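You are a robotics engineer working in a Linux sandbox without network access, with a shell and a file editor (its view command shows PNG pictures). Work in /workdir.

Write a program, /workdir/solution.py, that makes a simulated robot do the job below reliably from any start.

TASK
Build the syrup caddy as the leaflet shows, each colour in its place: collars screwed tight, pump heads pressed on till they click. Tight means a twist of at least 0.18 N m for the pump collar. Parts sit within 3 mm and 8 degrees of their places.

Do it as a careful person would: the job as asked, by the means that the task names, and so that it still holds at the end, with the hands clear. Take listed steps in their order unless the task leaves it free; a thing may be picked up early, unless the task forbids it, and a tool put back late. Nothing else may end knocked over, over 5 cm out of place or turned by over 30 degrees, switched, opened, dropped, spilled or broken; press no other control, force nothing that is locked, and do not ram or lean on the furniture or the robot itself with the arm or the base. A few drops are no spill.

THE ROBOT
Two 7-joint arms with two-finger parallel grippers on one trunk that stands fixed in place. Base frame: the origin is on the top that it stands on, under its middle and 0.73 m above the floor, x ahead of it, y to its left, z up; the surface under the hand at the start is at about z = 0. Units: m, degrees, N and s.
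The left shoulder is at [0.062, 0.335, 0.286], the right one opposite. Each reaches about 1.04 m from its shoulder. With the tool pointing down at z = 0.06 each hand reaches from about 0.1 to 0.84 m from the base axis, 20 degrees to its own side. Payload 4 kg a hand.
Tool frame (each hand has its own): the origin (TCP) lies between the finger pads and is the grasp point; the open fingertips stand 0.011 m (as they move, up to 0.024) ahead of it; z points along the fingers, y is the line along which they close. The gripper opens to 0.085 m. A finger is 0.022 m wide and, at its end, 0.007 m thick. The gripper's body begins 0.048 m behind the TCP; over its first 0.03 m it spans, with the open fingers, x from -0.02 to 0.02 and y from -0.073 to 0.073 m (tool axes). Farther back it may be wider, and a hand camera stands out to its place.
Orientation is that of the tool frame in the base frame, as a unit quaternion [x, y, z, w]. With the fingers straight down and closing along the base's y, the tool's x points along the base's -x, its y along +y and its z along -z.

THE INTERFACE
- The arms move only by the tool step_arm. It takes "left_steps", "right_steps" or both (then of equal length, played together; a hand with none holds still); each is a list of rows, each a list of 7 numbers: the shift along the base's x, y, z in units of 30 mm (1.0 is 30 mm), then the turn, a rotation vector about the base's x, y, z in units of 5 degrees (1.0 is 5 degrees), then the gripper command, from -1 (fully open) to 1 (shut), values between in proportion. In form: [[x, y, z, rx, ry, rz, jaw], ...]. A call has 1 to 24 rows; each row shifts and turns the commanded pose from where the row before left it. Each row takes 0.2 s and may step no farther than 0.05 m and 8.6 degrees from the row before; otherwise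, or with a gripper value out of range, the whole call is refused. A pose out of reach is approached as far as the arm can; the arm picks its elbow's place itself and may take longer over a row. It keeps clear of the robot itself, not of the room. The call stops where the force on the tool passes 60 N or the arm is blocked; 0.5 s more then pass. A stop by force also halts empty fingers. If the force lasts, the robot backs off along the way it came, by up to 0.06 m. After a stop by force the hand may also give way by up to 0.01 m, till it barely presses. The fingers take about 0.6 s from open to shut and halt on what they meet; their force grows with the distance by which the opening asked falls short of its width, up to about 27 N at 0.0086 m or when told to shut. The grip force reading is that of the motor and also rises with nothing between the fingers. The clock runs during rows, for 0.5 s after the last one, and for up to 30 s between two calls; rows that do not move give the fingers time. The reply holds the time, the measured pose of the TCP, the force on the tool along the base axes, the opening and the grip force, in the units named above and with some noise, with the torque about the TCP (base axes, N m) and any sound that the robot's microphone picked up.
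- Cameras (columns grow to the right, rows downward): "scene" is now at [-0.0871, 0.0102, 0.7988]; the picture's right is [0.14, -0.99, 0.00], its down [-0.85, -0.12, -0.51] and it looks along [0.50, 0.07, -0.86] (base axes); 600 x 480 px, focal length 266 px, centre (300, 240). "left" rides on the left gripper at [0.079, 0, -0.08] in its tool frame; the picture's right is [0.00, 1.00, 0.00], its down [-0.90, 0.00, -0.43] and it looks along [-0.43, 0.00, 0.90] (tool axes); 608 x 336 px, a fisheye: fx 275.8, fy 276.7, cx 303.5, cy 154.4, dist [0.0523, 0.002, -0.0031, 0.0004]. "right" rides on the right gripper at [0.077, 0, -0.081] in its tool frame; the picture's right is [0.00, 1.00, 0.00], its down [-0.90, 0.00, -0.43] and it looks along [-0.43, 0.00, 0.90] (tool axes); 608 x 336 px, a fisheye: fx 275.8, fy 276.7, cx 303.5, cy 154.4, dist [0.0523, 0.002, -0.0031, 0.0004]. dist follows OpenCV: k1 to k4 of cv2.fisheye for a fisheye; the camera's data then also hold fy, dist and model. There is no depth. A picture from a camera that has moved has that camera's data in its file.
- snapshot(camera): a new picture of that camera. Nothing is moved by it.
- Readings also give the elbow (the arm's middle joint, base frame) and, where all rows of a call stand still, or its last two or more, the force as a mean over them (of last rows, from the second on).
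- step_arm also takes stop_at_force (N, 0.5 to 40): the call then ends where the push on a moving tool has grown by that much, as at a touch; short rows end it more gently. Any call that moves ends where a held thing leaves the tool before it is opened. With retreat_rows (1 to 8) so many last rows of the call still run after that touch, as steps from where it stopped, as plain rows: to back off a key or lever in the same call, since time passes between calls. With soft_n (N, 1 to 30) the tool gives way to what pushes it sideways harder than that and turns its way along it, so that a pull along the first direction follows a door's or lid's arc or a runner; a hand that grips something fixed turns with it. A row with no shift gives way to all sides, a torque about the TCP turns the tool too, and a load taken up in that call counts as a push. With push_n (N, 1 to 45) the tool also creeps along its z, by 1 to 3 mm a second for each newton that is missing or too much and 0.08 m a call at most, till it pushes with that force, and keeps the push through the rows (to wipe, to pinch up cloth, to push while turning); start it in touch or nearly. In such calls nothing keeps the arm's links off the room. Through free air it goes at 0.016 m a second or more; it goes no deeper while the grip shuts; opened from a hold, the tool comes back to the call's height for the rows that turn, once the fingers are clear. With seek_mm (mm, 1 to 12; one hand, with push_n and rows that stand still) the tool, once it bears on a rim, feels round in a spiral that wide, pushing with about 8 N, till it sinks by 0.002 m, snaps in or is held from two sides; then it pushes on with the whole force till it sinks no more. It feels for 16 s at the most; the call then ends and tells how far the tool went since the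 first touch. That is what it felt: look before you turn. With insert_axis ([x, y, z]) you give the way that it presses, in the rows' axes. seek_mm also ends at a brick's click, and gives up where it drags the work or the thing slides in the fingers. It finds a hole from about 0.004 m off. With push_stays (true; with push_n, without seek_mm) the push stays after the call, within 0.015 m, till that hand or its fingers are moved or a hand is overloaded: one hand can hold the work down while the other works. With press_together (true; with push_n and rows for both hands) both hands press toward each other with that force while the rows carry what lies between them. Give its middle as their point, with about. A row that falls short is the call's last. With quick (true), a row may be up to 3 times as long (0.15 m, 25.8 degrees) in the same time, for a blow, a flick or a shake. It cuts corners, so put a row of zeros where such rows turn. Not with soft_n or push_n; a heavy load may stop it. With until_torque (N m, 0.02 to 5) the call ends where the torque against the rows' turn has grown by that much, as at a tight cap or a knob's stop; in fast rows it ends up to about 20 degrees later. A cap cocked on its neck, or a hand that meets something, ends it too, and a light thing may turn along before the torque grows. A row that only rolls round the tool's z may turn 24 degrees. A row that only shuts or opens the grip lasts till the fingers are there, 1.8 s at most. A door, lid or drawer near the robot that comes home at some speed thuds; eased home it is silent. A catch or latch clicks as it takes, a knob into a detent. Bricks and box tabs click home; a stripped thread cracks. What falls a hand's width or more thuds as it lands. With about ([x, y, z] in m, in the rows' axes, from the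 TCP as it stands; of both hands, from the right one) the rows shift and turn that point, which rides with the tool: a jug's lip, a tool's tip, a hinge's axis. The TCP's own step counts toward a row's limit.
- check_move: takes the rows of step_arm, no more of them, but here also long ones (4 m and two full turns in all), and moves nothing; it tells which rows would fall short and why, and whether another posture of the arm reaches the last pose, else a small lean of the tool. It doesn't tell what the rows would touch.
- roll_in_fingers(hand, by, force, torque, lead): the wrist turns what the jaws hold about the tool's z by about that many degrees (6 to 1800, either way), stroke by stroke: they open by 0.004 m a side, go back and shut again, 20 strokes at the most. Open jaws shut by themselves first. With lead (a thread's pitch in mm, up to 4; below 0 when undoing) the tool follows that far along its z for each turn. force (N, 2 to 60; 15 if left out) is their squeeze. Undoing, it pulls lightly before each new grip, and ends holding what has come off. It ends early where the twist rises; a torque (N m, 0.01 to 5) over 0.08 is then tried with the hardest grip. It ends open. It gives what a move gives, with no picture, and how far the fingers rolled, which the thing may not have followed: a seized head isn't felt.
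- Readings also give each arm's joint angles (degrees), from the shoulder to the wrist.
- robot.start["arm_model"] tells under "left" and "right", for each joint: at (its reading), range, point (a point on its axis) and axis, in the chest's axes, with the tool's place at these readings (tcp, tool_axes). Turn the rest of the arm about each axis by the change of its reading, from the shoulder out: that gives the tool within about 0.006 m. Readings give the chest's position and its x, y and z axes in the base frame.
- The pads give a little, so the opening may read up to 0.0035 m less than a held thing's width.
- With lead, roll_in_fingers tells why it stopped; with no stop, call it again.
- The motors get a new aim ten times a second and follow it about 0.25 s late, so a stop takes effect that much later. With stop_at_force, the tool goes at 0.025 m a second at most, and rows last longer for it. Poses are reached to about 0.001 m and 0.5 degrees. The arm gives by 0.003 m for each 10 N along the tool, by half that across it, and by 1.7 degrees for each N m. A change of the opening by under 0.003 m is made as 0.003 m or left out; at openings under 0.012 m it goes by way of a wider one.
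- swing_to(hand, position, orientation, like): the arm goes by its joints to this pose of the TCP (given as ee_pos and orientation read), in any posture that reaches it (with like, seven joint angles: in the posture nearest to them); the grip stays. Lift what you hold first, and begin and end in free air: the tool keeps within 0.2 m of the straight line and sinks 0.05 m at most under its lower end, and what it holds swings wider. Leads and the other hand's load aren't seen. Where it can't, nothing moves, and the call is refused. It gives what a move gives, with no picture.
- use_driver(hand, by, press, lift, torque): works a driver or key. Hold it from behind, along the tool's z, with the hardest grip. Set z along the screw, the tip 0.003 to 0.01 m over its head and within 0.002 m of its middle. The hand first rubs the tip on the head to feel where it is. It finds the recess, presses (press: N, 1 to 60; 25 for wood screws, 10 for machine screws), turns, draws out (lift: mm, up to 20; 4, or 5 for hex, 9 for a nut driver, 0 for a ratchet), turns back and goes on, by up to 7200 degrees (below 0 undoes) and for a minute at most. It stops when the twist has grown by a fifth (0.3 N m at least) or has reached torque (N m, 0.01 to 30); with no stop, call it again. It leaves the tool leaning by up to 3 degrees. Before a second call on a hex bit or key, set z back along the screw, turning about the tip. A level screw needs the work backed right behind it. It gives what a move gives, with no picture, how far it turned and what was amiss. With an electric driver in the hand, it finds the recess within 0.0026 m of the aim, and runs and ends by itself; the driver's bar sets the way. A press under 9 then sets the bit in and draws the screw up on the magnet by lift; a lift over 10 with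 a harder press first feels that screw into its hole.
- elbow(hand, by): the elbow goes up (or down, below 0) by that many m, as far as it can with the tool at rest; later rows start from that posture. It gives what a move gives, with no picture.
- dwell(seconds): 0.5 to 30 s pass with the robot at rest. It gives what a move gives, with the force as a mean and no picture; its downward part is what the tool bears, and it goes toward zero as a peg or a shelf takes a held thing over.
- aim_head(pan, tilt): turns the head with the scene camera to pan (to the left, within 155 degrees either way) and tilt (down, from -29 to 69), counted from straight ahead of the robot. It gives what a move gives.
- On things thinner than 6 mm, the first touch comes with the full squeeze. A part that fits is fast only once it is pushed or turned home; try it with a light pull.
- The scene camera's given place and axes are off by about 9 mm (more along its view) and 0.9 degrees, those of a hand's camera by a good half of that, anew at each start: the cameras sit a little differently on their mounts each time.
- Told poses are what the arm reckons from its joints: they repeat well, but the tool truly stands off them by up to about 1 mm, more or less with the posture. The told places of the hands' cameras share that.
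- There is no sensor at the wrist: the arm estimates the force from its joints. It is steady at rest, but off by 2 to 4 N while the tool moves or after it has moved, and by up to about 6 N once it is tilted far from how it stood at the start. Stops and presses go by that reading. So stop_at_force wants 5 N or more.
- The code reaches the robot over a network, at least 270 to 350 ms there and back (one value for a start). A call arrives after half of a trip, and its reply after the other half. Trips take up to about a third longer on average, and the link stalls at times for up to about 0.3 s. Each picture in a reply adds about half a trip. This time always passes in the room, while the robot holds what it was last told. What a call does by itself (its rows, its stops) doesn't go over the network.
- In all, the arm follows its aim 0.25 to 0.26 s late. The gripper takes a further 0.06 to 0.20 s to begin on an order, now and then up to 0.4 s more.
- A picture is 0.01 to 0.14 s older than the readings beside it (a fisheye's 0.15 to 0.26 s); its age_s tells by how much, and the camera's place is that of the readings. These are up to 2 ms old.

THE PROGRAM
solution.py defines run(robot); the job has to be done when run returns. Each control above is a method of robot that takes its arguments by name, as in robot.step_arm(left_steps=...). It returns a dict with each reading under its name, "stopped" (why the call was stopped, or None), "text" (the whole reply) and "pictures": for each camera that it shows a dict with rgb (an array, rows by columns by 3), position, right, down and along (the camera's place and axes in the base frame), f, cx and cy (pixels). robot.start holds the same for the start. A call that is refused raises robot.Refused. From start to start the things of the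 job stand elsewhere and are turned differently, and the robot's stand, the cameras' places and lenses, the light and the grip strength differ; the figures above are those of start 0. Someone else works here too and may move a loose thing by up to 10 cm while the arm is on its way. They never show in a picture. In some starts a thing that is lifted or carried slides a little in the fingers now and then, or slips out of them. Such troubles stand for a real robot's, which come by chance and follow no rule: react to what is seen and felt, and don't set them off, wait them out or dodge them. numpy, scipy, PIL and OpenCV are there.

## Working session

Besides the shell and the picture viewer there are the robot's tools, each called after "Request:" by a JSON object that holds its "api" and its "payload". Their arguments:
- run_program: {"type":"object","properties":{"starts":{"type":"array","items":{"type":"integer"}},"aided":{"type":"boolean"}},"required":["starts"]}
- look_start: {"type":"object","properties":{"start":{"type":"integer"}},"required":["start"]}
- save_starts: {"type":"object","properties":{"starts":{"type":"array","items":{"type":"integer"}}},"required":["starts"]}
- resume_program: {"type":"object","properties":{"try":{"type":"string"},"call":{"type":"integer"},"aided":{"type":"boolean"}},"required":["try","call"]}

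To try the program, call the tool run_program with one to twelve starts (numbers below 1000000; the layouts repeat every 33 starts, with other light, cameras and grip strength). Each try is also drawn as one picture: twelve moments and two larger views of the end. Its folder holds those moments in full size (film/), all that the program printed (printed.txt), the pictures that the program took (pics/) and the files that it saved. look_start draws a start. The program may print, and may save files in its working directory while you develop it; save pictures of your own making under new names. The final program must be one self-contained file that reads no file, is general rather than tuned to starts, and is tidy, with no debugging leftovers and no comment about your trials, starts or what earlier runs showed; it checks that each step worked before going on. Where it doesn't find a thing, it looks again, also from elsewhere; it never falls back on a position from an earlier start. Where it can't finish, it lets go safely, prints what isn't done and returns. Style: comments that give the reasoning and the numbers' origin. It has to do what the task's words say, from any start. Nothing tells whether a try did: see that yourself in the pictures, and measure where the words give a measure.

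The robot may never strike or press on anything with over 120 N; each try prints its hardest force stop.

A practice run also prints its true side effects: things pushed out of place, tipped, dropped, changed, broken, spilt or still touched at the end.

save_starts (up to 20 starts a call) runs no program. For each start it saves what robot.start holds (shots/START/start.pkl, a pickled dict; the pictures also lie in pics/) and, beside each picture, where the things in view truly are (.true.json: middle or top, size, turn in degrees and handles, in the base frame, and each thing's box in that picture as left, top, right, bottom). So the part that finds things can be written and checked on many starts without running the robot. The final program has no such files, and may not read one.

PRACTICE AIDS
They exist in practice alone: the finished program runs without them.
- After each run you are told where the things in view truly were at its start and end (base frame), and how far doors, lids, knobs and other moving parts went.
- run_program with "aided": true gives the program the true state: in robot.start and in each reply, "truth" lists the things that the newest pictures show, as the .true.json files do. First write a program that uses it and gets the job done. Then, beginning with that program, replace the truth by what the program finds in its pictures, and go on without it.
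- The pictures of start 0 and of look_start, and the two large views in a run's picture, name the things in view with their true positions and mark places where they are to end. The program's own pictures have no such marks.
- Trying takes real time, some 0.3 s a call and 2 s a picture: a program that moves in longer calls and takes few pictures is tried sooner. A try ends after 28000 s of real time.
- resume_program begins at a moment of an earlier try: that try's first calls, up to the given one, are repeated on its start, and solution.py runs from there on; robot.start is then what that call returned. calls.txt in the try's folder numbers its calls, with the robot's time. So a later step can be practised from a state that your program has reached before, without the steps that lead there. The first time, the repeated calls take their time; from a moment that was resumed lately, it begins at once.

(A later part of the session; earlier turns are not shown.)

```bash
cd /workdir; sed -n 420,560p src/p7_job.py; cat src/p6_plan.py
```

```text
        taker.travel(tool @ shift(z=-1.5 * BACK))
        self.take(taker, part, grasp, tool)
        self.let_go(giver)
        giver.go(giver.tool @ shift(z=-0.5 * BACK), within=10 * MM)
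        giver.rest()
        self.measure_held(taker)

    def is_at_place(self, part, high=0.0):
        """Whether the part is in or on its counterpart, or up to `high` above that.

        There it is held to a millimetre or so; the 5 mm and 10 degrees only allow for the pictures' error.
        """
        goal = self.world.caddy.pose @ part.seat
        goal = moved(goal, np.clip((part.pose - goal)[2, 3], 0, high) * UP)
        distance, angle = apart(nearest_alike('collar' if part.kind == 'head' else part.kind, part.pose, goal), goal)
        return distance < 5 * MM and angle < 10 and not self.holder_of(part)

    def bring(self, part):
        """Takes the part and gets it to its place, if need be by way of a stage or of the other hand."""
        for _ in range(5):
            arm = self.holder_of(part) or self.pick(part)
            self.find_missing()
            way, target = self.planner.to_go_on(arm)
            if way == 'build':
                self.insert(arm, target, True)
                return arm
            (self.hand_over if way == 'pass' else self.set_down)(arm, target)
        raise Trouble(f"the {part} doesn't get to its place")

    def check(self, part, view):
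        """Measures a part that has been let go at its place."""
        before = self.world.caddy.pose
        self.measure_seat(part, view)
        if not part.built:      # it may have dragged the caddy along
            part.pose = self.world.caddy.pose @ inverse(before) @ part.pose
        shown = Thing('pump', 'white', shape=part.shape[3:]) if part.kind == 'pump' else part
        pose, share = fit(shown, part.pose, [view], self.world.screens(part), (2, 2, 1, 2, 2, 6), (5, 3, 2, 2))
        if share > 0.2:
            part.pose = pose
        if share < 0.2 or not self.is_at_place(part, 0.0 if part.fast else LOOSE.get(part.kind, 0.0)):
            part.sure = False
            raise Trouble(f"the {part} doesn't seem to sit right")

    def aim_spout(self, arm, head):
        """Turns a head on its stem till the spout points over the slot."""
        goal = self.world.caddy.pose @ head.seat
        goal[:3, 3] = head.pose[:3, 3]
        grasps = [grasp for grasp in grasps_of('head') if grasp.style[:2] == (0, 0)]
        costs = sum(self.planner.rate(arm, head, pose @ np.array([grasp.pose for grasp in grasps]), np.full(len(grasps), 28 * MM))
                    for pose in (head.pose, goal))
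        grasp = grasps[np.argmin(costs + [grasp.cost for grasp in grasps])]
        arm.make_ready(grasp.width + GAP)
        self.come_over(arm, head.pose @ grasp.pose @ shift(z=-BACK))
        self.take(arm, head, grasp, head.pose @ grasp.pose)
        try:
            arm.go(goal @ grasp.pose)
        finally:
            self.let_go(arm)

    def build_in(self, part):
        """Goes on from wherever the part is now."""
        self.find_missing()
        arm = self.lookers(self.world.caddy.pose[1, 3])[0]
        if not self.is_at_place(part, LOOSE.get(part.kind, 0.0)):
            arm = self.bring(part)
            self.check(part, self.look(arm))
        part.fast &= self.is_at_place(part)
        if part.kind in LOOSE and not part.fast:
            (self.tighten if part.kind == 'collar' else self.press_head)(arm, part)
            self.check(part, self.look(arm))
        if part.kind == 'head' and apart(part.pose, self.world.caddy.pose @ part.seat)[1] > 5:
            self.aim_spout(arm, part)
            self.check(part, self.look(arm))
            return
        part.built = True

    def review(self):
        """Looks at the finished caddy from three sides; a part that doesn't show at its place counts as not built."""
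        world, first = self.world, len(self.world.views)
        self.look_at(world.caddy.pose[:3, 3] + 0.07 * UP)
        views = world.views[first:]
        for part in self.parts if views else ():
            if part.kind != 'pump':     # little shows of a pump, but its head sits on it
                share = max(fit(part, part.pose, [view], world.screens(part), (3, 3, 1, 1, 1, 3), (5, 3, 2, 2))[1] for view in views)
                if share < 0.15:
                    part.built, part.sure, part.since = False, False, first

    def build(self):
        """The leaflet's steps in their order. Within a step the order is free, so a part that is hemmed in can wait."""
        self.learn_room()
        # The middle comes last: while its slot is empty, a plate can pass through it from one arm to the other.
        queue = [self.parts[first + place] for first in range(0, len(self.parts), 3) for place in (2, 0, 1)]
        tries, reviewed = dict.fromkeys(queue, 0), False
        while not (reviewed and all(part.built for part in queue)):
            waiting = [part for part in queue if not part.built]
            part = waiting[0] if waiting else None
            if part is not None:
                tries[part] += 1
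            try:
                for arm in self.arms:
                    if arm.held is not None and (arm.held is not part or arm.mishaps > 1):
                        self.get_rid(arm)
                if part is None:
                    reviewed = True
                    self.review()
                else:
                    self.build_in(part)
            except Trouble as trouble:
                print(f'Trying again: {trouble}.')
                for arm in self.arms:
                    arm.mishaps += 1
                if isinstance(trouble, NoWay) and part is not None and not self.holder_of(part):
                    queue.sort(key=lambda other: (list(SEATS).index(other.kind), other is part))
                    part.sure, self.planner.bold = False, tries[part] > 1
            if part is not None and not part.built and tries[part] > 9:
                raise Trouble(f"the {part} couldn't be built in")
            self.planner.bold &= part is not None and not part.built

    def clear_hands(self):
        for arm in sorted(self.arms, key=lambda arm: arm.held is None):
            try:
                if arm.held is not None:
                    self.get_rid(arm)
                arm.rest()
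            except Trouble as trouble:
                print(f'While clearing the hands: {trouble}.')


def run(robot):
    job = Job(robot)
    try:
        job.build()
        print('The caddy is built.')
    except Trouble as trouble:
        print(f'Stopped: {trouble}. Not done:', ', '.join(str(part) for part in job.parts if not part.built) or 'anything')
    job.clear_hands()


# ---------------------------------------------------------------------------------- choosing grasps

BACK = 0.05     # the hand comes in and leaves along its fingers over this distance
GAP = 0.014     # it opens this much wider than the part

STEEPEST = {'bottle': 32, 'pump': 90, 'collar': 47, 'head': 20, 'plate': 90}  # most lean of the hand that builds it in

# Where the pads can hold each kind: height on its axis (mm), width there (mm), turns about the axis, leans away
# from the axis, how far the fingertips reach past that place (mm), and a cost for being less firm.
SQUARE, ROUND = range(0, 360, 90), range(0, 360, 15)
GRIPS = {
    'bottle': [(74, 54, SQUARE, (0, 10, 20, 30, 45), 23, 0.0), (74, 54, SQUARE, (0, 10, 20, 30, 45), 10, 1.0),
               (56, 54, SQUARE, (40, 50, 60, 75, 90), 14, 0.2), (28, 50, SQUARE, (75, 90, 105, 120, 135, 180), 14, 0.4),
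               (97, 27.5, ROUND, (0, 10, 20, 30), 5, 1.5)],
    'pump': [(114, 12, ROUND, (0, 15, 30), 10, 0.0), (116, 12, ROUND, (45, 60, 75), 5, 0.2), (82, 20, ROUND, (90, 110, 130), 6, 0.4)],
    'collar': [(12, 36, ROUND, (0, 15, 30), 8, 0.0), (11, 36, ROUND, (0, 20, 35, 45, 60, 90, 120, 140, 160, 180), 2, 0.6)],
    'head': [(17, 28, ROUND, (0, 15, 30), 11, 0.0), (17, 28, ROUND, (0, 20, 35, 50, 70, 90, 110, 130), 4, 0.8),
             (6, 21.5, ROUND, (180, 160), 4, 0.3), (0, 21.5, ROUND, (90, 105, 120, 140), 6, 0.5)],
    'plate': [(26, 46, (90, 270), (0, 20, 25, 30, 35, 42, 50, 60), 8, 0.0), (28, 4, (0, 180), (0, 30), 10, 0.5),
              (8, 46, (90, 270), (90,), 1.5, 1.0), (18, 46, (90, 270), (90,), 1.5, 1.0)],
}


@dataclass(eq=False)
class Grasp:
    pose: np.ndarray    # of the tool, in the part's frame
    width: float
    cost: float = 0.0
    style: tuple = ()   # grasps of one style are alike but for the part's symmetry


@functools.cache
def grasps_of(kind):
    """All grasps in which nothing but the pads touches the part."""
    part, grasps = Thing(kind, pose=shift()), []
    for row, (height, width, turns, leans, bite, cost) in enumerate(GRIPS[kind]):
        shut, opened = hand_balls(width * MM), hand_balls(width * MM + GAP)
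        fingertip = shut[:PAD_BALLS, 2].max() + 3 * MM
        for yaw, lean in itertools.product(turns, sorted({way * lean % 360 for lean in leans for way in (1, -1)})):
            pose = tool_pose(0, 0, height * MM, yaw, lean) @ shift(z=bite * MM - fingertip)
            gaps = [part.distance(carry(pose, balls[:, :3])) - balls[:, 3] for balls in (shut, opened)]
            if gaps[0][:PAD_BALLS].min() > -MM and gaps[0][PAD_BALLS:].min() > 0 and gaps[1].min() > 3 * MM:
                hidden = 0.6 * np.sin(np.radians(yaw)) ** 2 * (kind == 'head')     # a spout aside hides behind a finger
                grasps.append(Grasp(pose, width * MM, cost + hidden, (row, lean, yaw % (360 // SYMMETRY[kind]))))
    return grasps


def spins(pose, count):
    return np.array([pose @ turn('z', 360 * k / count) for k in range(count)])


def ball_gap(a, b):
    return (norm(a[:, None, :3] - b[None, :, :3]) - a[:, None, 3] - b[None, :, 3]).min()


class Planner:
    """Rates the ways to take a part and to get rid of it again. Costs are about 1 for each thing that is awkward."""

    def __init__(self, world, arms):
        self.world, self.arms = world, arms
        self.failed = []    # tool poses at which something went wrong
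        self.bold = False   # whether to plan without a reserve, as nothing was found with it

    def rate(self, arm, part, tools, widths, measured=False):
        """The cost of coming to each tool pose with the part between the fingers; infinite where it can't be done.

        Plans keep 3 mm and 6 degrees in reserve, most of which may be used up once the part has been measured.
        """
        least, least_room = (0.5 * MM, 2) if measured or self.bold or arm.held is part else (3 * MM, 6)
        joints, room = arm.chain.solve(tools)
        tilt = 180 - tilt_of(tools)
        costs = np.full(len(tools), np.inf)
        obstacles = [thing for thing in self.world.things if thing is not part] + arm.other.parked
        for width in set(widths):
            rows = np.flatnonzero((widths == width) & (room > least_room) & (tilt < 80))
            gaps = np.full(len(tools), 0.05)
            shut, opened = hand_balls(width), hand_balls(width + GAP)
            below = (part.corners[:, 2].max() if part.kind in ('bottle', 'pump') else 0.03)
            stops = [(0, 0, shut), (0, 0, opened), (0.4, 0, opened), (1, 0, opened), (1, 0.4, opened), (1, 1, opened),
                     (0, 0.15, shut), (0, 0.4, shut), (0, 1, shut)]
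            for back, up, balls in stops:
                if not len(rows):
                    break
                poses = tools[rows] @ shift(z=-back * BACK)
                lift = (self.world.skyline(part) + (0.02 if back else below - 0.01) - poses[:, 2, 3]).clip(0)
                poses = moved(poses, np.outer(up * lift, UP))
                there, spare = arm.chain.solve(poses)
                room[rows] = np.where(np.abs(there - joints[rows]).max(1) < 1.4, np.minimum(room[rows], spare), -90)
                everything = np.concatenate([carry_balls(poses, balls), arm.chain.balls(there)[1]], 1)
                gaps[rows] = np.minimum(gaps[rows], self.world.clearance(everything, obstacles))
                rows = rows[(gaps[rows] > least) & (room[rows] > least_room)]
            costs[rows] = ((tilt / 35) ** 2 + 1.5 * ramp(gaps, 9 * MM, 3 * MM) ** 2 + 0.3 * ramp(gaps, 0.03, 0.0)
                           + ramp(room, 25, 5) ** 2 + 0.1 * np.abs(joints - arm.joints).max(1))[rows]
        for pose in self.failed:
            costs += 1.5 * (norm(tools[:, :3, 3] - pose[:3, 3]) < 0.02) * (np.abs(tools - pose).max((1, 2)) < 0.4)
        return costs

    def picks(self, arm, part, pose):
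        """For each style, the best grasp of the part at that pose, with its cost."""
        grasps, best = grasps_of(part.kind), {}
        costs = self.rate(arm, part, pose @ np.array([grasp.pose for grasp in grasps]), np.array([grasp.width for grasp in grasps]))
        for cost, grasp in sorted(zip(costs, grasps), key=lambda rated: rated[0]):
            if np.isfinite(cost):
                best.setdefault(grasp.style, (cost + grasp.cost, grasp))
        return list(best.values())

    def places(self, arm, part, grasps, poses):
        """For each grasp, the cost of the best of these poses for the part, and that pose."""
        tools = poses[None] @ np.array([grasp.pose for grasp in grasps]).reshape(-1, 1, 4, 4)
        widths = np.repeat([grasp.width for grasp in grasps], len(poses))
        costs = self.rate(arm, part, tools.reshape(-1, 4, 4), widths).reshape(len(grasps), len(poses))
        return [(row.min(), poses[row.argmin()]) for row in costs]

    def direct(self, arm, part, grasps):
        """For each grasp, the cost of building the part in with it and the pose that the part then takes."""
        goals = spins(self.world.caddy.pose @ part.seat, SYMMETRY[part.kind])
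        steepest = STEEPEST[part.kind] + 5 * (arm.held is part)
        return [(cost if 180 - tilt_of(grasp.pose) <= steepest else np.inf, pose)
                for grasp, (cost, pose) in zip(grasps, self.places(arm, part, grasps, goals))]

    def onward(self, part, pose):
        """The least cost of taking the part from a pose straight to its place."""
        costs = [np.inf]
        for arm in self.arms:
            picks = self.picks(arm, part, pose)
            if picks:
                ends = self.direct(arm, part, [grasp for _, grasp in picks])
                costs += [first + second for (first, _), (second, _) in zip(picks, ends)]
        return min(costs)

    def stages(self, part):
        """Where the part can wait upright for a new grasp: in an empty holder, or on a free spot in the middle."""
        world = self.world
        others = [thing for thing in world.things if thing is not part]
        if part.kind in HOLDERS:
            holders = [thing.pose for thing in others if thing.kind == HOLDERS[part.kind]]
            if part.kind == 'plate':
                holders += [world.caddy.pose @ seat_of('plate', place) for place in range(3)]
            taken = [thing.pose for thing in world.things if thing.kind == part.kind and thing.sure and thing not in (arm.held for arm in self.arms)]
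            return [spins(pose, SYMMETRY[part.kind]) for pose in holders if all(norm((pose - other)[:3, 3]) > 0.02 for other in taken)]
        return [spins(shift(*spot), 12) for spot in self.free_spots(part)]

    def free_spots(self, part):
        """A few level spots on the top that are far from everything else."""
        spots = grid(np.arange(0.15, 0.5, 0.02), np.arange(-0.3, 0.31, 0.02), [0.0]).reshape(-1, 3)
        floor = self.world.floor_at(spots[:, None] + Prism(0, 0, 100).corners)
        space = np.min([thing.distance(spots + 0.02 * UP) for thing in self.world.things if thing is not part], 0)
        worth = np.where((np.ptp(floor, axis=1) == 0) & (space > 0.05), space.clip(None, 0.08) * 3 - norm(spots - (0.25, 0, 0)), -9)
        chosen = []
        while len(chosen) < 4 and worth.max() > -9:
            best = worth.argmax()
            chosen.append(spots[best] + floor[best, 0] * UP)
            worth[norm(spots - spots[best]) < 0.07] = -9
        return chosen

    def to_be_rid(self, arm):
        """A tool pose for leaving the held part on a free spot in any way: the one from which it falls least."""
        part, load = arm.held, arm.load()
        turned = np.array([tool_pose(0, 0, 0, yaw, pitch) for yaw in range(0, 360, 30) for pitch in range(-60, 61, 15)])
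        balls, corners = carry_balls(turned, load), carry(turned @ inverse(arm.grasp), part.corners)
        heights = 4 * MM - (balls[..., 2] - balls[..., 3]).min(1)
        falls = heights + corners[..., 2].mean(1)
        tools = np.concatenate([moved(turned, spot + np.outer(heights, UP)) for spot in self.free_spots(part)] or [turned])
        costs = self.rate(arm, part, tools, np.full(len(tools), arm.width)) + np.resize(falls, len(tools)) / (5 * MM)
        if costs.min() == np.inf:
            raise Trouble(f'there is no place to leave the {part}')
        return tools[costs.argmin()]

    def staged(self, arm, part, grasps, known):
        """For each grasp, the cost of getting the part to its place by way of a stage, and its pose on that stage."""
        best = [(np.inf, None)] * len(grasps)
        for number, poses in enumerate(self.stages(part)):
            ends = self.places(arm, part, grasps, poses)
            if min(cost for cost, _ in ends) < np.inf:
                if number not in known:
                    known[number] = self.onward(part, poses[0])
                best = [min(old, (cost + known[number] + 1.5 + 0.2 * number, pose), key=lambda end: end[0]) for old, (cost, pose) in zip(best, ends)]
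        return best

    def cleared(self, arm, part, grasps):
        """For each grasp, the cost of laying the part down in the open, where more grasps reach it, and its pose there."""
        poses = []
        for spot, (up, _) in itertools.product(self.free_spots(part)[:2], RESTS[part.kind]):
            rest = resting(up) @ shift(*-part.middle)
            rest = moved(rest, -carry(rest, part.corners)[:, 2].min() * UP)
            poses += [shift(*spot) @ turn('z', yaw) @ rest for yaw in range(0, 360, 30) if norm((spot - part.centre)[:2]) > 0.03]
        return [(cost + 15, pose) for cost, pose in self.places(arm, part, grasps, np.array(poses))] if poses else []

    def handed(self, arm, part, grasps):
        """For each grasp, the cost of passing the part to the other hand, and the grasp that it can take it with."""
        takes = [grasp for grasp in grasps_of(part.kind) if 180 - tilt_of(grasp.pose) <= STEEPEST[part.kind]]
        styles = {grasp.style: grasp for grasp in takes}
        ends = dict(zip(styles, (cost for cost, _ in self.direct(arm.other, part, list(styles.values())))))
        takes.sort(key=lambda take: take.cost + min(ends[take.style], 4))

        def sweep(grasp):
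            """The fingers as they shut, and as they come in open."""
            shut, opened = (hand_balls(width)[:FINGER_BALLS] for width in (grasp.width, grasp.width + GAP))
            poses = np.array([grasp.pose @ shift(z=-back) for back in (0, 0.01, 0.025)])
            return carry_balls(grasp.pose[None], shut)[0], carry_balls(poses, opened).reshape(-1, 4)

        found = []
        for give in grasps:
            holding, leaving = sweep(give)
            best = (np.inf, None)
            for take in takes:
                cost = 4 + take.cost + min(ends[take.style], 4)
                if cost >= best[0]:
                    break
                if angle_between(give.pose[:3, 2], take.pose[:3, 2]) > 85:
                    taking, coming = sweep(take)
                    gap = min(ball_gap(holding, np.r_[taking, coming]), ball_gap(taking, leaving))
                    if gap > MM:
                        best = min(best, (cost + ramp(gap, 4 * MM, MM), take), key=lambda end: end[0])
            found.append(best)
        return found

    def best(self, part, choices, afresh=False):
        """From (arm, cost so far, grasp) choices, the cheapest (arm, grasp, way on, its target); plain ways come first."""
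        known, plans = {}, []
        ways = (('build', self.direct, 3.5), ('stage', functools.partial(self.staged, known=known), 10),
                ('pass', self.handed, 20), ('clear', self.cleared, 0))
        for way, ends_of, good_enough in ways[1:2] if afresh else ways:
            for arm in self.arms:
                own = sorted(((cost, grasp) for who, cost, grasp in choices if who is arm), key=lambda rated: rated[0])
                own = own if way == 'build' else own[:16]
                if own:
                    ends = ends_of(arm, part, [grasp for _, grasp in own])
                    plans += [(first + second, arm, grasp, way, target) for (first, grasp), (second, target) in zip(own, ends)]
            plan = min(plans, key=lambda plan: plan[0], default=(np.inf,))
            if plan[0] < good_enough:
                break
        if not np.isfinite(plan[0]):
            raise NoWay(f'no way was found to get the {part} to its place')
        return plan[1:]

    def to_pick(self, part):
        return self.best(part, [(arm, *rated) for arm in self.arms for rated in self.picks(arm, part, part.pose)])

    def to_go_on(self, arm, afresh=False):
        """The way on with the held part and its target; `afresh` asks for a stage, to get a new grasp."""
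        return self.best(arm.held, [(arm, 0.0, Grasp(arm.grasp, arm.width))], afresh)[2:]

    def meeting(self, giver, take):
        """A pose for the part in the air at which both arms are at ease and far from each other."""
        poses = np.tile(shift(0.36, 0, 0.36), (3000, 1, 1))
        poses[:, :3, :3] = Rotation.random(len(poses), random_state=0).as_matrix()
        ease, postures = 0, []
        for arm, grasp in ((giver, giver.grasp), (giver.other, take.pose)):
            (joints, room), (_, spare) = (arm.chain.solve(poses @ grasp @ shift(z=-back)) for back in (0, 1.5 * BACK))
            ease = ease + np.where(np.minimum(room, spare) > 8, np.minimum(room, spare).clip(None, 30) / 30 - arm.side * (poses @ grasp)[:, 1, 2], -99)
            postures.append(joints)
        for k in np.argsort(-ease)[:20]:
            balls = [arm.chain.balls(joints[k:k + 1])[1] for arm, joints in zip((giver, giver.other), postures)]
            if ease[k] > -50 and ball_gap(balls[0][0], balls[1][0]) > 0.05 and self.world.clearance(np.concatenate(balls, 1), self.world.things)[0] > 0.03:
                return poses[k]
        raise Trouble('the hands have no place to meet')
```

```bash
cd /workdir; cat src/p4_world.py
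```

```text
# ---------------------------------------------------------------------------------------- the room

CELL = 5 * MM
XS, YS = np.arange(0.03, 0.78, CELL), np.arange(-0.66, 0.66, CELL)     # the part of the top that is mapped
RIGHT_END = -0.72                                                      # furniture stands beyond the top's right end
LEAFLET = 420, 300                                                     # mm, an A3 sheet
FREE = (10, 10, 8, 20, 20, 20)                                         # slack of a thing that may lean
FLAT = (10, 10, 0.7, 0.5, 0.5, 15)                                     # slack of a thing that rests on the level

# How each kind can rest: what points up in its frame, and after how much yaw it looks the same again.
# A lying bottle rests on its foot and its shoulder, a pump on its tube's end and its flange, a head on
# its skirt, its cap and its spout.
RESTS = {
    'bottle': [((0, 0, 1), 90), ((1, 0, 0.035), 360)],
    'pump': [((1, 0, 0.11), 360)],
    'collar': [((0, 0, 1), 1), ((0, 0, -1), 1), ((1, 0, 0), 180)],
    'head': [((0, 0, 1), 360), ((0, 0, -1), 360), ((-0.26, 0.94, 0.23), 360), ((-0.26, -0.94, 0.23), 360)],
    'plate': [((0, 1, 0), 180)],
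}


def resting(up):
    """The least turn that brings a direction of a part's frame to the top."""
    axis = cross(np.array(up, float), UP)
    return turn(unit(axis) if norm(axis) > 1e-6 else 'x', angle_between(np.array(up, float), UP))


def settled(part, pose):
    """The nearest pose in which the part rests flat; it is put on the top, a board or the caddy if one is near."""
    ups = np.array([up for up, _ in RESTS[part.kind]] + [UP])
    ups = np.concatenate([ups @ turn('z', 360 * k / SYMMETRY[part.kind])[:3, :3] for k in range(SYMMETRY[part.kind])])
    up = ups[np.argmin(angle_between(ups, pose[2, :3]))]
    centre = carry(pose, part.middle)
    flat = shift(*centre) @ resting(pose[:3, :3] @ up) @ shift(*-centre) @ pose
    gaps = np.array([0, BOARD, 12.5 * MM]) - carry(flat, part.corners)[:, 2].min()
    gap = gaps[np.argmin(np.abs(gaps))]
    return moved(flat, gap * UP * (abs(gap) < 5 * MM))


def mosaic(views, points, value, screens=None):
    """The mean over the views of value(view, pixels) at some points; near views count more."""
    total = count = np.zeros(points.shape[:-1])
    for view in views:
        pixels = view.project(points)
        weight = view.read(view.clear, pixels) * ramp(norm(points - view.eye), 0.62, 0.3)
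        if screens is not None:
            weight *= ~screens.hide(points.reshape(-1, 3), view.eye).reshape(weight.shape)
        total, count = total + weight * value(view, pixels), count + weight
    return total / np.maximum(count, 0.3)


def matching(colour):
    return lambda view, pixels: view.read(view.mask(colour), pixels) / 255


class World:
    """What is known of the room and of the things in it."""

    def __init__(self):
        self.views = []
        self.things = []        # everything with a pose
        self.caddy = self.leaflet = None
        self.order = COLOURS    # from left to right, as the leaflet shows
        self.walls = (0.6, 0.44)    # x of the wall ahead and y of the wall to the left; cautious till they are measured
        self.shares = {}        # maps of colour that were worked out before
        self.floor = np.zeros((len(XS), len(YS)))       # heights of the top and the boards
        self.bumps = self.floor                         # the same with the cloth and a cell's margin

    def screens(self, *without):
        return Screens([thing for thing in self.things if thing not in without])

    def read_leaflet(self, spots):
        """Finds the leaning sheet among the triangulated spots, balances the cameras on its paper and reads it."""
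        spots = spots[spots[:, 2] > 0.03]
        terms = np.c_[spots[:, 1:], np.ones(len(spots))]
        tries = [np.linalg.lstsq(terms[three], spots[three, 0], rcond=None)[0]
                 for three in np.random.default_rng(0).integers(len(spots), size=(60, 3))]
        on = max((np.abs(terms @ plane - spots[:, 0]) < 4 * MM for plane in tries), key=np.sum)
        skew, lean, ahead = np.linalg.lstsq(terms[on], spots[on, 0], rcond=None)[0]
        y = np.median(spots[on, 1])
        foot = shift(ahead + skew * y, y) @ turn('z', -90 - np.degrees(np.arctan(skew)))
        sheet = turn('x', -np.degrees(np.arctan(lean)))

        def on_sheet(left, right, low, high):
            return carry(foot @ sheet, grid(np.arange(left, right, 2), [0], np.arange(low, high, 2))[:, 0] * MM)

        for camera in {id(view.camera): view.camera for view in self.views}.values():
            shots = [(view, view.project(on_sheet(-120, 120, 20, 200))) for view in self.views if view.camera is camera]
            rgb = np.concatenate([view.read(view.rgb, pixels)[view.read(view.clear, pixels) > 0] for view, pixels in shots])
            camera.white = np.median(rgb[rgb.sum(1) > np.median(rgb.sum(1))], 0).astype(np.float32)
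        # Low down the paper stands out against the wooden top: that tells where its sides are.
        paper = mosaic(self.views, on_sheet(-340, 340, 4, 40), matching('grey')).mean(1)
        foot = foot @ shift((-340 + LEAFLET[0] / 2 + 2 * np.argmax(np.convolve(paper, np.ones(LEAFLET[0] // 2), 'valid'))) * MM)
        # The last of its eight panels shows the caddy from above, with the slots toward the reader.
        panel = on_sheet(LEAFLET[0] / 4, LEAFLET[0] / 2, 20, LEAFLET[1] * 0.4)
        columns = {colour: (mosaic(self.views, panel, matching(colour)) ** 2).sum(1) for colour in COLOURS}
        if min(column.sum() for column in columns.values()) < 2:
            raise Trouble("the leaflet can't be read")
        self.order = sorted(COLOURS, key=lambda colour: np.argmax(ndimage.gaussian_filter1d(columns[colour], 3)))
        # The stand behind the sheet is taken to fill the space under it.
        back, top = np.sin(np.arctan(lean)) * LEAFLET[1], np.cos(np.arctan(lean)) * LEAFLET[1]
        self.leaflet = Thing('leaflet', pose=foot @ sheet, shape=[Prism(0, LEAFLET[1], LEAFLET[0], 8, y=4)])
        steps = [Prism(0, top * k / 5, LEAFLET[0], back / 5, y=back * (k + 0.5) / 5) for k in range(1, 6)]
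        self.things += [self.leaflet, Thing('easel', pose=foot, shape=steps)]

    def map_room(self):
        """The grey walls begin where the wooden top ends; boards and cloth are told by their colours."""
        screens = Screens([self.leaflet])
        grey = mosaic(self.views, grid(XS, YS, [0.0])[:, :, 0], matching('grey'), screens)

        def wall(places, profile, beyond):
            rise = ndimage.gaussian_filter1d(profile, 1.5, order=1)
            return places[np.argmax(rise * (places > beyond))]

        beside = np.abs(np.abs(YS - self.leaflet.pose[1, 3]) - 0.32) < 0.08
        self.walls = (wall(XS, grey[:, beside].mean(1), self.leaflet.pose[0, 3] + 0.1),
                      wall(YS, grey[(XS > 0.2) & (XS < 0.65)].mean(0), self.leaflet.pose[1, 3] + 0.3))
        boards, cloth = (mosaic(self.views, grid(XS, YS, [BOARD])[:, :, 0], matching(colour), screens) > 0.5 for colour in ('board', 'cloth'))
        patches, count = ndimage.label(ndimage.binary_opening(boards, np.ones((3, 3))))
        for patch in range(1, count + 1):
            cells = np.argwhere(patches == patch)[:, ::-1].astype(np.int32)
            if len(cells) > 700:    # a third of a board
                cv2.fillConvexPoly(self.floor, np.rint(cv2.boxPoints(cv2.minAreaRect(cells))).astype(np.int32), BOARD)
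        # The crumpled cloth rises from its rim to about 30 mm.
        cloth = ndimage.binary_fill_holes(ndimage.binary_closing(ndimage.binary_opening(cloth, np.ones((2, 2))), iterations=2))
        self.bumps = ndimage.grey_dilation(np.maximum(self.floor, (ndimage.distance_transform_edt(cloth) * CELL).clip(0, 0.03)), 3)

    def floor_at(self, points, heights=None):
        i, j = (np.rint((points[..., k] - axis[0]) / CELL).astype(int).clip(0, len(axis) - 1) for k, axis in enumerate((XS, YS)))
        return (self.floor if heights is None else heights)[i, j]

    def skyline(self, held=None):
        """The height at which things are carried: 25 mm over the tallest loose thing."""
        return 0.025 + max([0.147] + [carry(thing.pose, thing.corners)[:, 2].max() for thing in self.things
                                      if thing.colour and thing is not held and thing.pose[2, 3] < 0.16])

    def clearance(self, balls, things):
        """For each row of balls, their least distance from the top, the walls and the things (50 mm at most)."""
        centres, radii = balls[..., :3], balls[..., 3]
        gaps = centres[..., 2] - self.floor_at(centres, self.bumps) + 2 * MM      # heights are known best
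        for axis, wall in enumerate(self.walls):
            gaps = np.minimum(gaps, wall - 6 * MM - centres[..., axis])     # a wall is found to about a map cell
        gaps = np.minimum(gaps, centres[..., 1] - RIGHT_END)
        low, high = centres.min((0, 1)), centres.max((0, 1))
        for thing in things:
            if norm(thing.centre - thing.centre.clip(low, high)) < thing.reach + 0.1:
                near = norm(centres - thing.centre) < thing.reach + radii + 0.05
                gaps[near] = np.minimum(gaps[near], thing.distance(centres[near]))
        return (gaps - radii).min(-1).clip(None, 0.05)

    def best_views(self, thing, centre, views, count):
        """The views that show most of the thing there, the near ones first."""
        screens = self.screens(thing)
        probes = centre + 0.4 * thing.reach * np.r_[np.eye(3)[:2], -np.eye(3)[:2], [UP * 0.5, UP * 0.1]]
        worth = [np.mean(view.read(view.clear, view.project(probes)) * ~screens.hide(probes, view.eye)) / norm(centre - view.eye)
                 for view in views]
        return [views[k] for k in np.argsort(worth)[::-1][:count] if worth[k] > 0.3 * max(worth)]

    def find_caddy(self, caddy, views):
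        """Edges at the plate's and at the sockets' height line up over the views: slide their pattern over them."""
        def edges(view, pixels):
            logs = cv2.GaussianBlur(np.log(view.rgb[..., 2] + np.float32(20)), (0, 0), 1.2)
            return view.read(np.hypot(*np.gradient(logs)).clip(0, 0.08), pixels)

        sheets = []
        for prisms in (caddy.shape[:1], caddy.shape[1:4]):
            points = grid(XS, YS, [prisms[0].corners[-1, 2]])[:, :, 0]
            sheet = mosaic(views, points, edges, Screens([self.leaflet])) * mosaic(views, points, matching('grey')).clip(0.1, 0.5)
            sheets.append((prisms, sheet - ndimage.uniform_filter(sheet, 7)))
        guesses = []
        for yaw in range(-180, 180, 3):
            score = 0
            for prisms, sheet in sheets:
                pattern = np.zeros((65, 65), np.uint8)
                for prism in prisms:
                    corners = carry(turn('z', yaw), prism.corners[:len(prism.corners) // 2])[:, 1::-1] / CELL + 32
                    cv2.polylines(pattern, [np.rint(corners * 16).astype(np.int32)], True, 255, 1, cv2.LINE_AA, 4)
                score = score + cv2.filter2D(sheet.astype(np.float32), -1, pattern / np.float32(255))
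            i, j = np.unravel_index(score.argmax(), score.shape)
            guesses.append((score[i, j], shift(XS[i], YS[j]) @ turn('z', yaw)))
        return self.best_fit(caddy, [max(guesses, key=lambda guess: guess[0])[1]], views, FLAT)

    def best_fit(self, thing, guesses, views, slack):
        """Fits each guess; returns the best pose and the share of its outline that was found."""
        if not guesses:
            return None, 0.0
        screens = self.screens(thing)
        views = self.best_views(thing, carry(guesses[0], thing.middle), views, 7)
        if len(guesses) > 3:
            rough = [fit(thing, pose, views[:5], screens, slack, (8, 5, 3)) for pose in guesses]
            guesses = [pose for pose, _ in sorted(rough, key=lambda found: -found[1])[:3]]
        return max((fit(thing, pose, views, screens, slack) for pose in guesses), key=lambda found: found[1])

    def spots(self, colour, views, heights, size, count):
        """Places where the views agree on a patch of this colour and size that no known thing explains."""
        key = (colour, heights, *views)
        if key not in self.shares:
            self.shares[key] = np.mean([mosaic(views, grid(XS, YS, [z])[:, :, 0], matching(colour)) for z in heights], 0)
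        share = self.shares[key]
        score = ndimage.gaussian_filter(share, size / CELL / 4) - ndimage.gaussian_filter(share, size / CELL)
        peaks = np.argwhere((score == ndimage.maximum_filter(score, 7)) & (score > 0.03))
        peaks = peaks[np.argsort(-score[tuple(peaks.T)])]
        places = np.c_[XS[peaks[:, 0]], YS[peaks[:, 1]], np.full(len(peaks), np.mean(heights))]
        free = (places[:, 0] < self.walls[0]) & (places[:, 1] < self.walls[1]) & (places[:, 1] > RIGHT_END + 0.12)
        for thing in self.things:
            if thing.kind not in ('caddy', 'stand'):
                free &= thing.distance(places) > (10 * MM if thing.colour in (colour, '') else 0)
        return places[free][:count]

    def guesses(self, part, spot, views, ways, lifts):
        """The poses near the spot that the part's colour fills best without spilling over.

        `ways` are as in RESTS; `lifts` are the heights to try over the floor, in tenths of the part's reach.
        """
        cell = part.reach / 10
        corner = np.r_[spot[:2] - 18 * cell, 0]
        block = mosaic(self.best_views(part, spot, views, 7), corner + cell * grid(*[np.arange(37)] * 3), matching(part.colour)) ** 2
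        probes = grid(*[np.arange(-12, 13) * cell] * 3).reshape(-1, 3) + part.middle
        depth = np.min([prism.distance(probes) for prism in part.shape], 0)
        inside, shell = (some[::len(some) // 60 + 1] for some in (probes[depth < 0.2 * cell], probes[np.abs(depth - 3 * cell) < cell / 2]))
        nudges = grid(np.arange(-6, 7), np.arange(-6, 7), lifts).reshape(-1, 1, 1, 3)
        found = []
        for up, period in ways:
            rest = resting(up) @ shift(*-part.middle)
            height = self.floor_at(spot) - carry(rest, part.corners)[:, 2].min()
            poses = np.array([shift(*spot[:2], height) @ turn('z', yaw) @ rest for yaw in range(0, period, 12)])
            filled = []
            for points in (inside, shell):
                index = (np.rint((carry(poses, points) - corner) / cell).astype(int) + nudges).clip(0, 36)
                filled.append(np.mean(block[index[..., 0], index[..., 1], index[..., 2]], -1))
            score = filled[0] - 0.5 * filled[1]
            best = score.max(0)
            peaks = np.flatnonzero(best == ndimage.maximum_filter1d(best, 5, mode='wrap'))
            for yaw in peaks[np.argsort(-best[peaks])][:3]:
                found.append((best[yaw], moved(poses[yaw], nudges[score[:, yaw].argmax(), 0, 0] * cell)))
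        found.sort(key=lambda guess: -guess[0])
        return [pose for score, pose in found[:7 if len(lifts) == 1 else 14] if score > max(0.03, 0.45 * found[0][0])]

    def fit_at(self, part, spot, views):
        """The part's pose near a spot, and the share of its outline that was found."""
        guesses = self.guesses(part, spot, views, RESTS[part.kind] + [(UP, 180)] * (part.kind == 'plate'), [0])
        pose, share = self.best_fit(part, guesses, views, FLAT)
        if pose is None or part.kind == 'plate' and share > 0.3:
            return pose, share
        starts = [pose] + guesses[:1]
        # On a board's edge a part leans away from the board.
        centre, ring = carry(pose, part.middle), Prism(0, 0, 2).corners / MM
        uphill = self.floor_at(centre + 0.8 * part.reach * ring) @ ring
        if norm(uphill) > BOARD:
            lean = turn(unit(cross(uphill, UP)), np.degrees(BOARD / part.reach))
            starts.append(shift(*centre[:2], part.middle[2] + BOARD / 2) @ lean @ turn('z', yaw_of(pose)) @ shift(*-part.middle))
        return self.steadiest(part, self.best_fit(part, starts, views, FREE), views, (pose, share))

    def fit_anyhow(self, part, spot, views):
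        """As fit_at, for a part that may have come to rest on other things, any way up."""
        ways = [(turn('z', round_about)[:3, :3] @ turn('y', tilt)[:3, 2], 360) for tilt in range(0, 181, 30)
                for round_about in range(0, 360 // SYMMETRY[part.kind] if tilt % 180 else 1, 45)]
        pose, share = self.best_fit(part, self.guesses(part, spot, views, ways, [0, 2, 4, 7, 10]), views, FREE)
        return pose, share - 0.1        # so much freedom finds some fit nearly anywhere

    def refit(self, part, views):
        """Fits the part again from where it is thought to be."""
        return self.steadiest(part, self.best_fit(part, [part.pose], views, FREE), views)

    def steadiest(self, part, leaning, views, flat=(None, 0.0)):
        """Chooses between a free fit and resting flat; each is a pose with its share.

        A free fit gains up to 0.1 even on a part that rests flat. So a smaller gain counts only for a clear
        lean at a place where something can prop the part up: a board's edge, the cloth or another thing.
        """
        pose, share = leaning
        level = settled(part, pose)
        flat = max(flat, self.best_fit(part, [level], views, FLAT), key=lambda found: found[1])
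        corners = carry(pose, part.corners)
        propped = np.ptp(np.r_[self.floor_at(corners), self.floor_at(corners, self.bumps)]) > 0 \
            or any(thing.distance(corners).min() < 6 * MM for thing in self.things if thing is not part)
        clear = propped and apart(level, pose)[1] > 4 and not (part.kind in HOLDERS and tilt_of(pose) < 15)
        return leaning if share > flat[1] + (0.04 if clear else 0.15) else flat

    def find_part(self, part, views, anyhow=False):
        """Tries the likeliest spots of the part's colour; with `anyhow`, odd poses too if the usual ones fail."""
        heights, size = {'bottle': ((0.03, 0.05), 0.07), 'plate': ((0.012, 0.035), 0.04)}.get(part.kind, ((0.016,), 0.035))
        best = self.find_in_tube(part, views) if part.kind == 'pump' else (None, 0.0)
        spots = self.spots(part.colour, views, heights, size, 4)
        tries = [(self.fit_at, spot, 0.5) for spot in spots] + [(self.fit_anyhow, spot, 0.4) for spot in spots[:2] if anyhow]
        for method, spot, enough in tries:
            if best[1] < enough:
                best = max(best, method(part, spot, views), key=lambda found: found[1])
        return best

    def find_in_tube(self, pump, views):
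        """A pump stands in a grey tube, unless it has fallen."""
        both = Thing('pump', 'grey', shape=SHAPES['tube'] + pump.shape[3:])
        spots = self.spots('grey', views, (0.03, 0.06, 0.09, 0.12), 0.03, 3)
        return max((self.best_fit(both, [shift(*spot[:2], self.floor_at(spot))], views, FLAT) for spot in spots),
                   key=lambda found: found[1], default=(None, 0.0))
```

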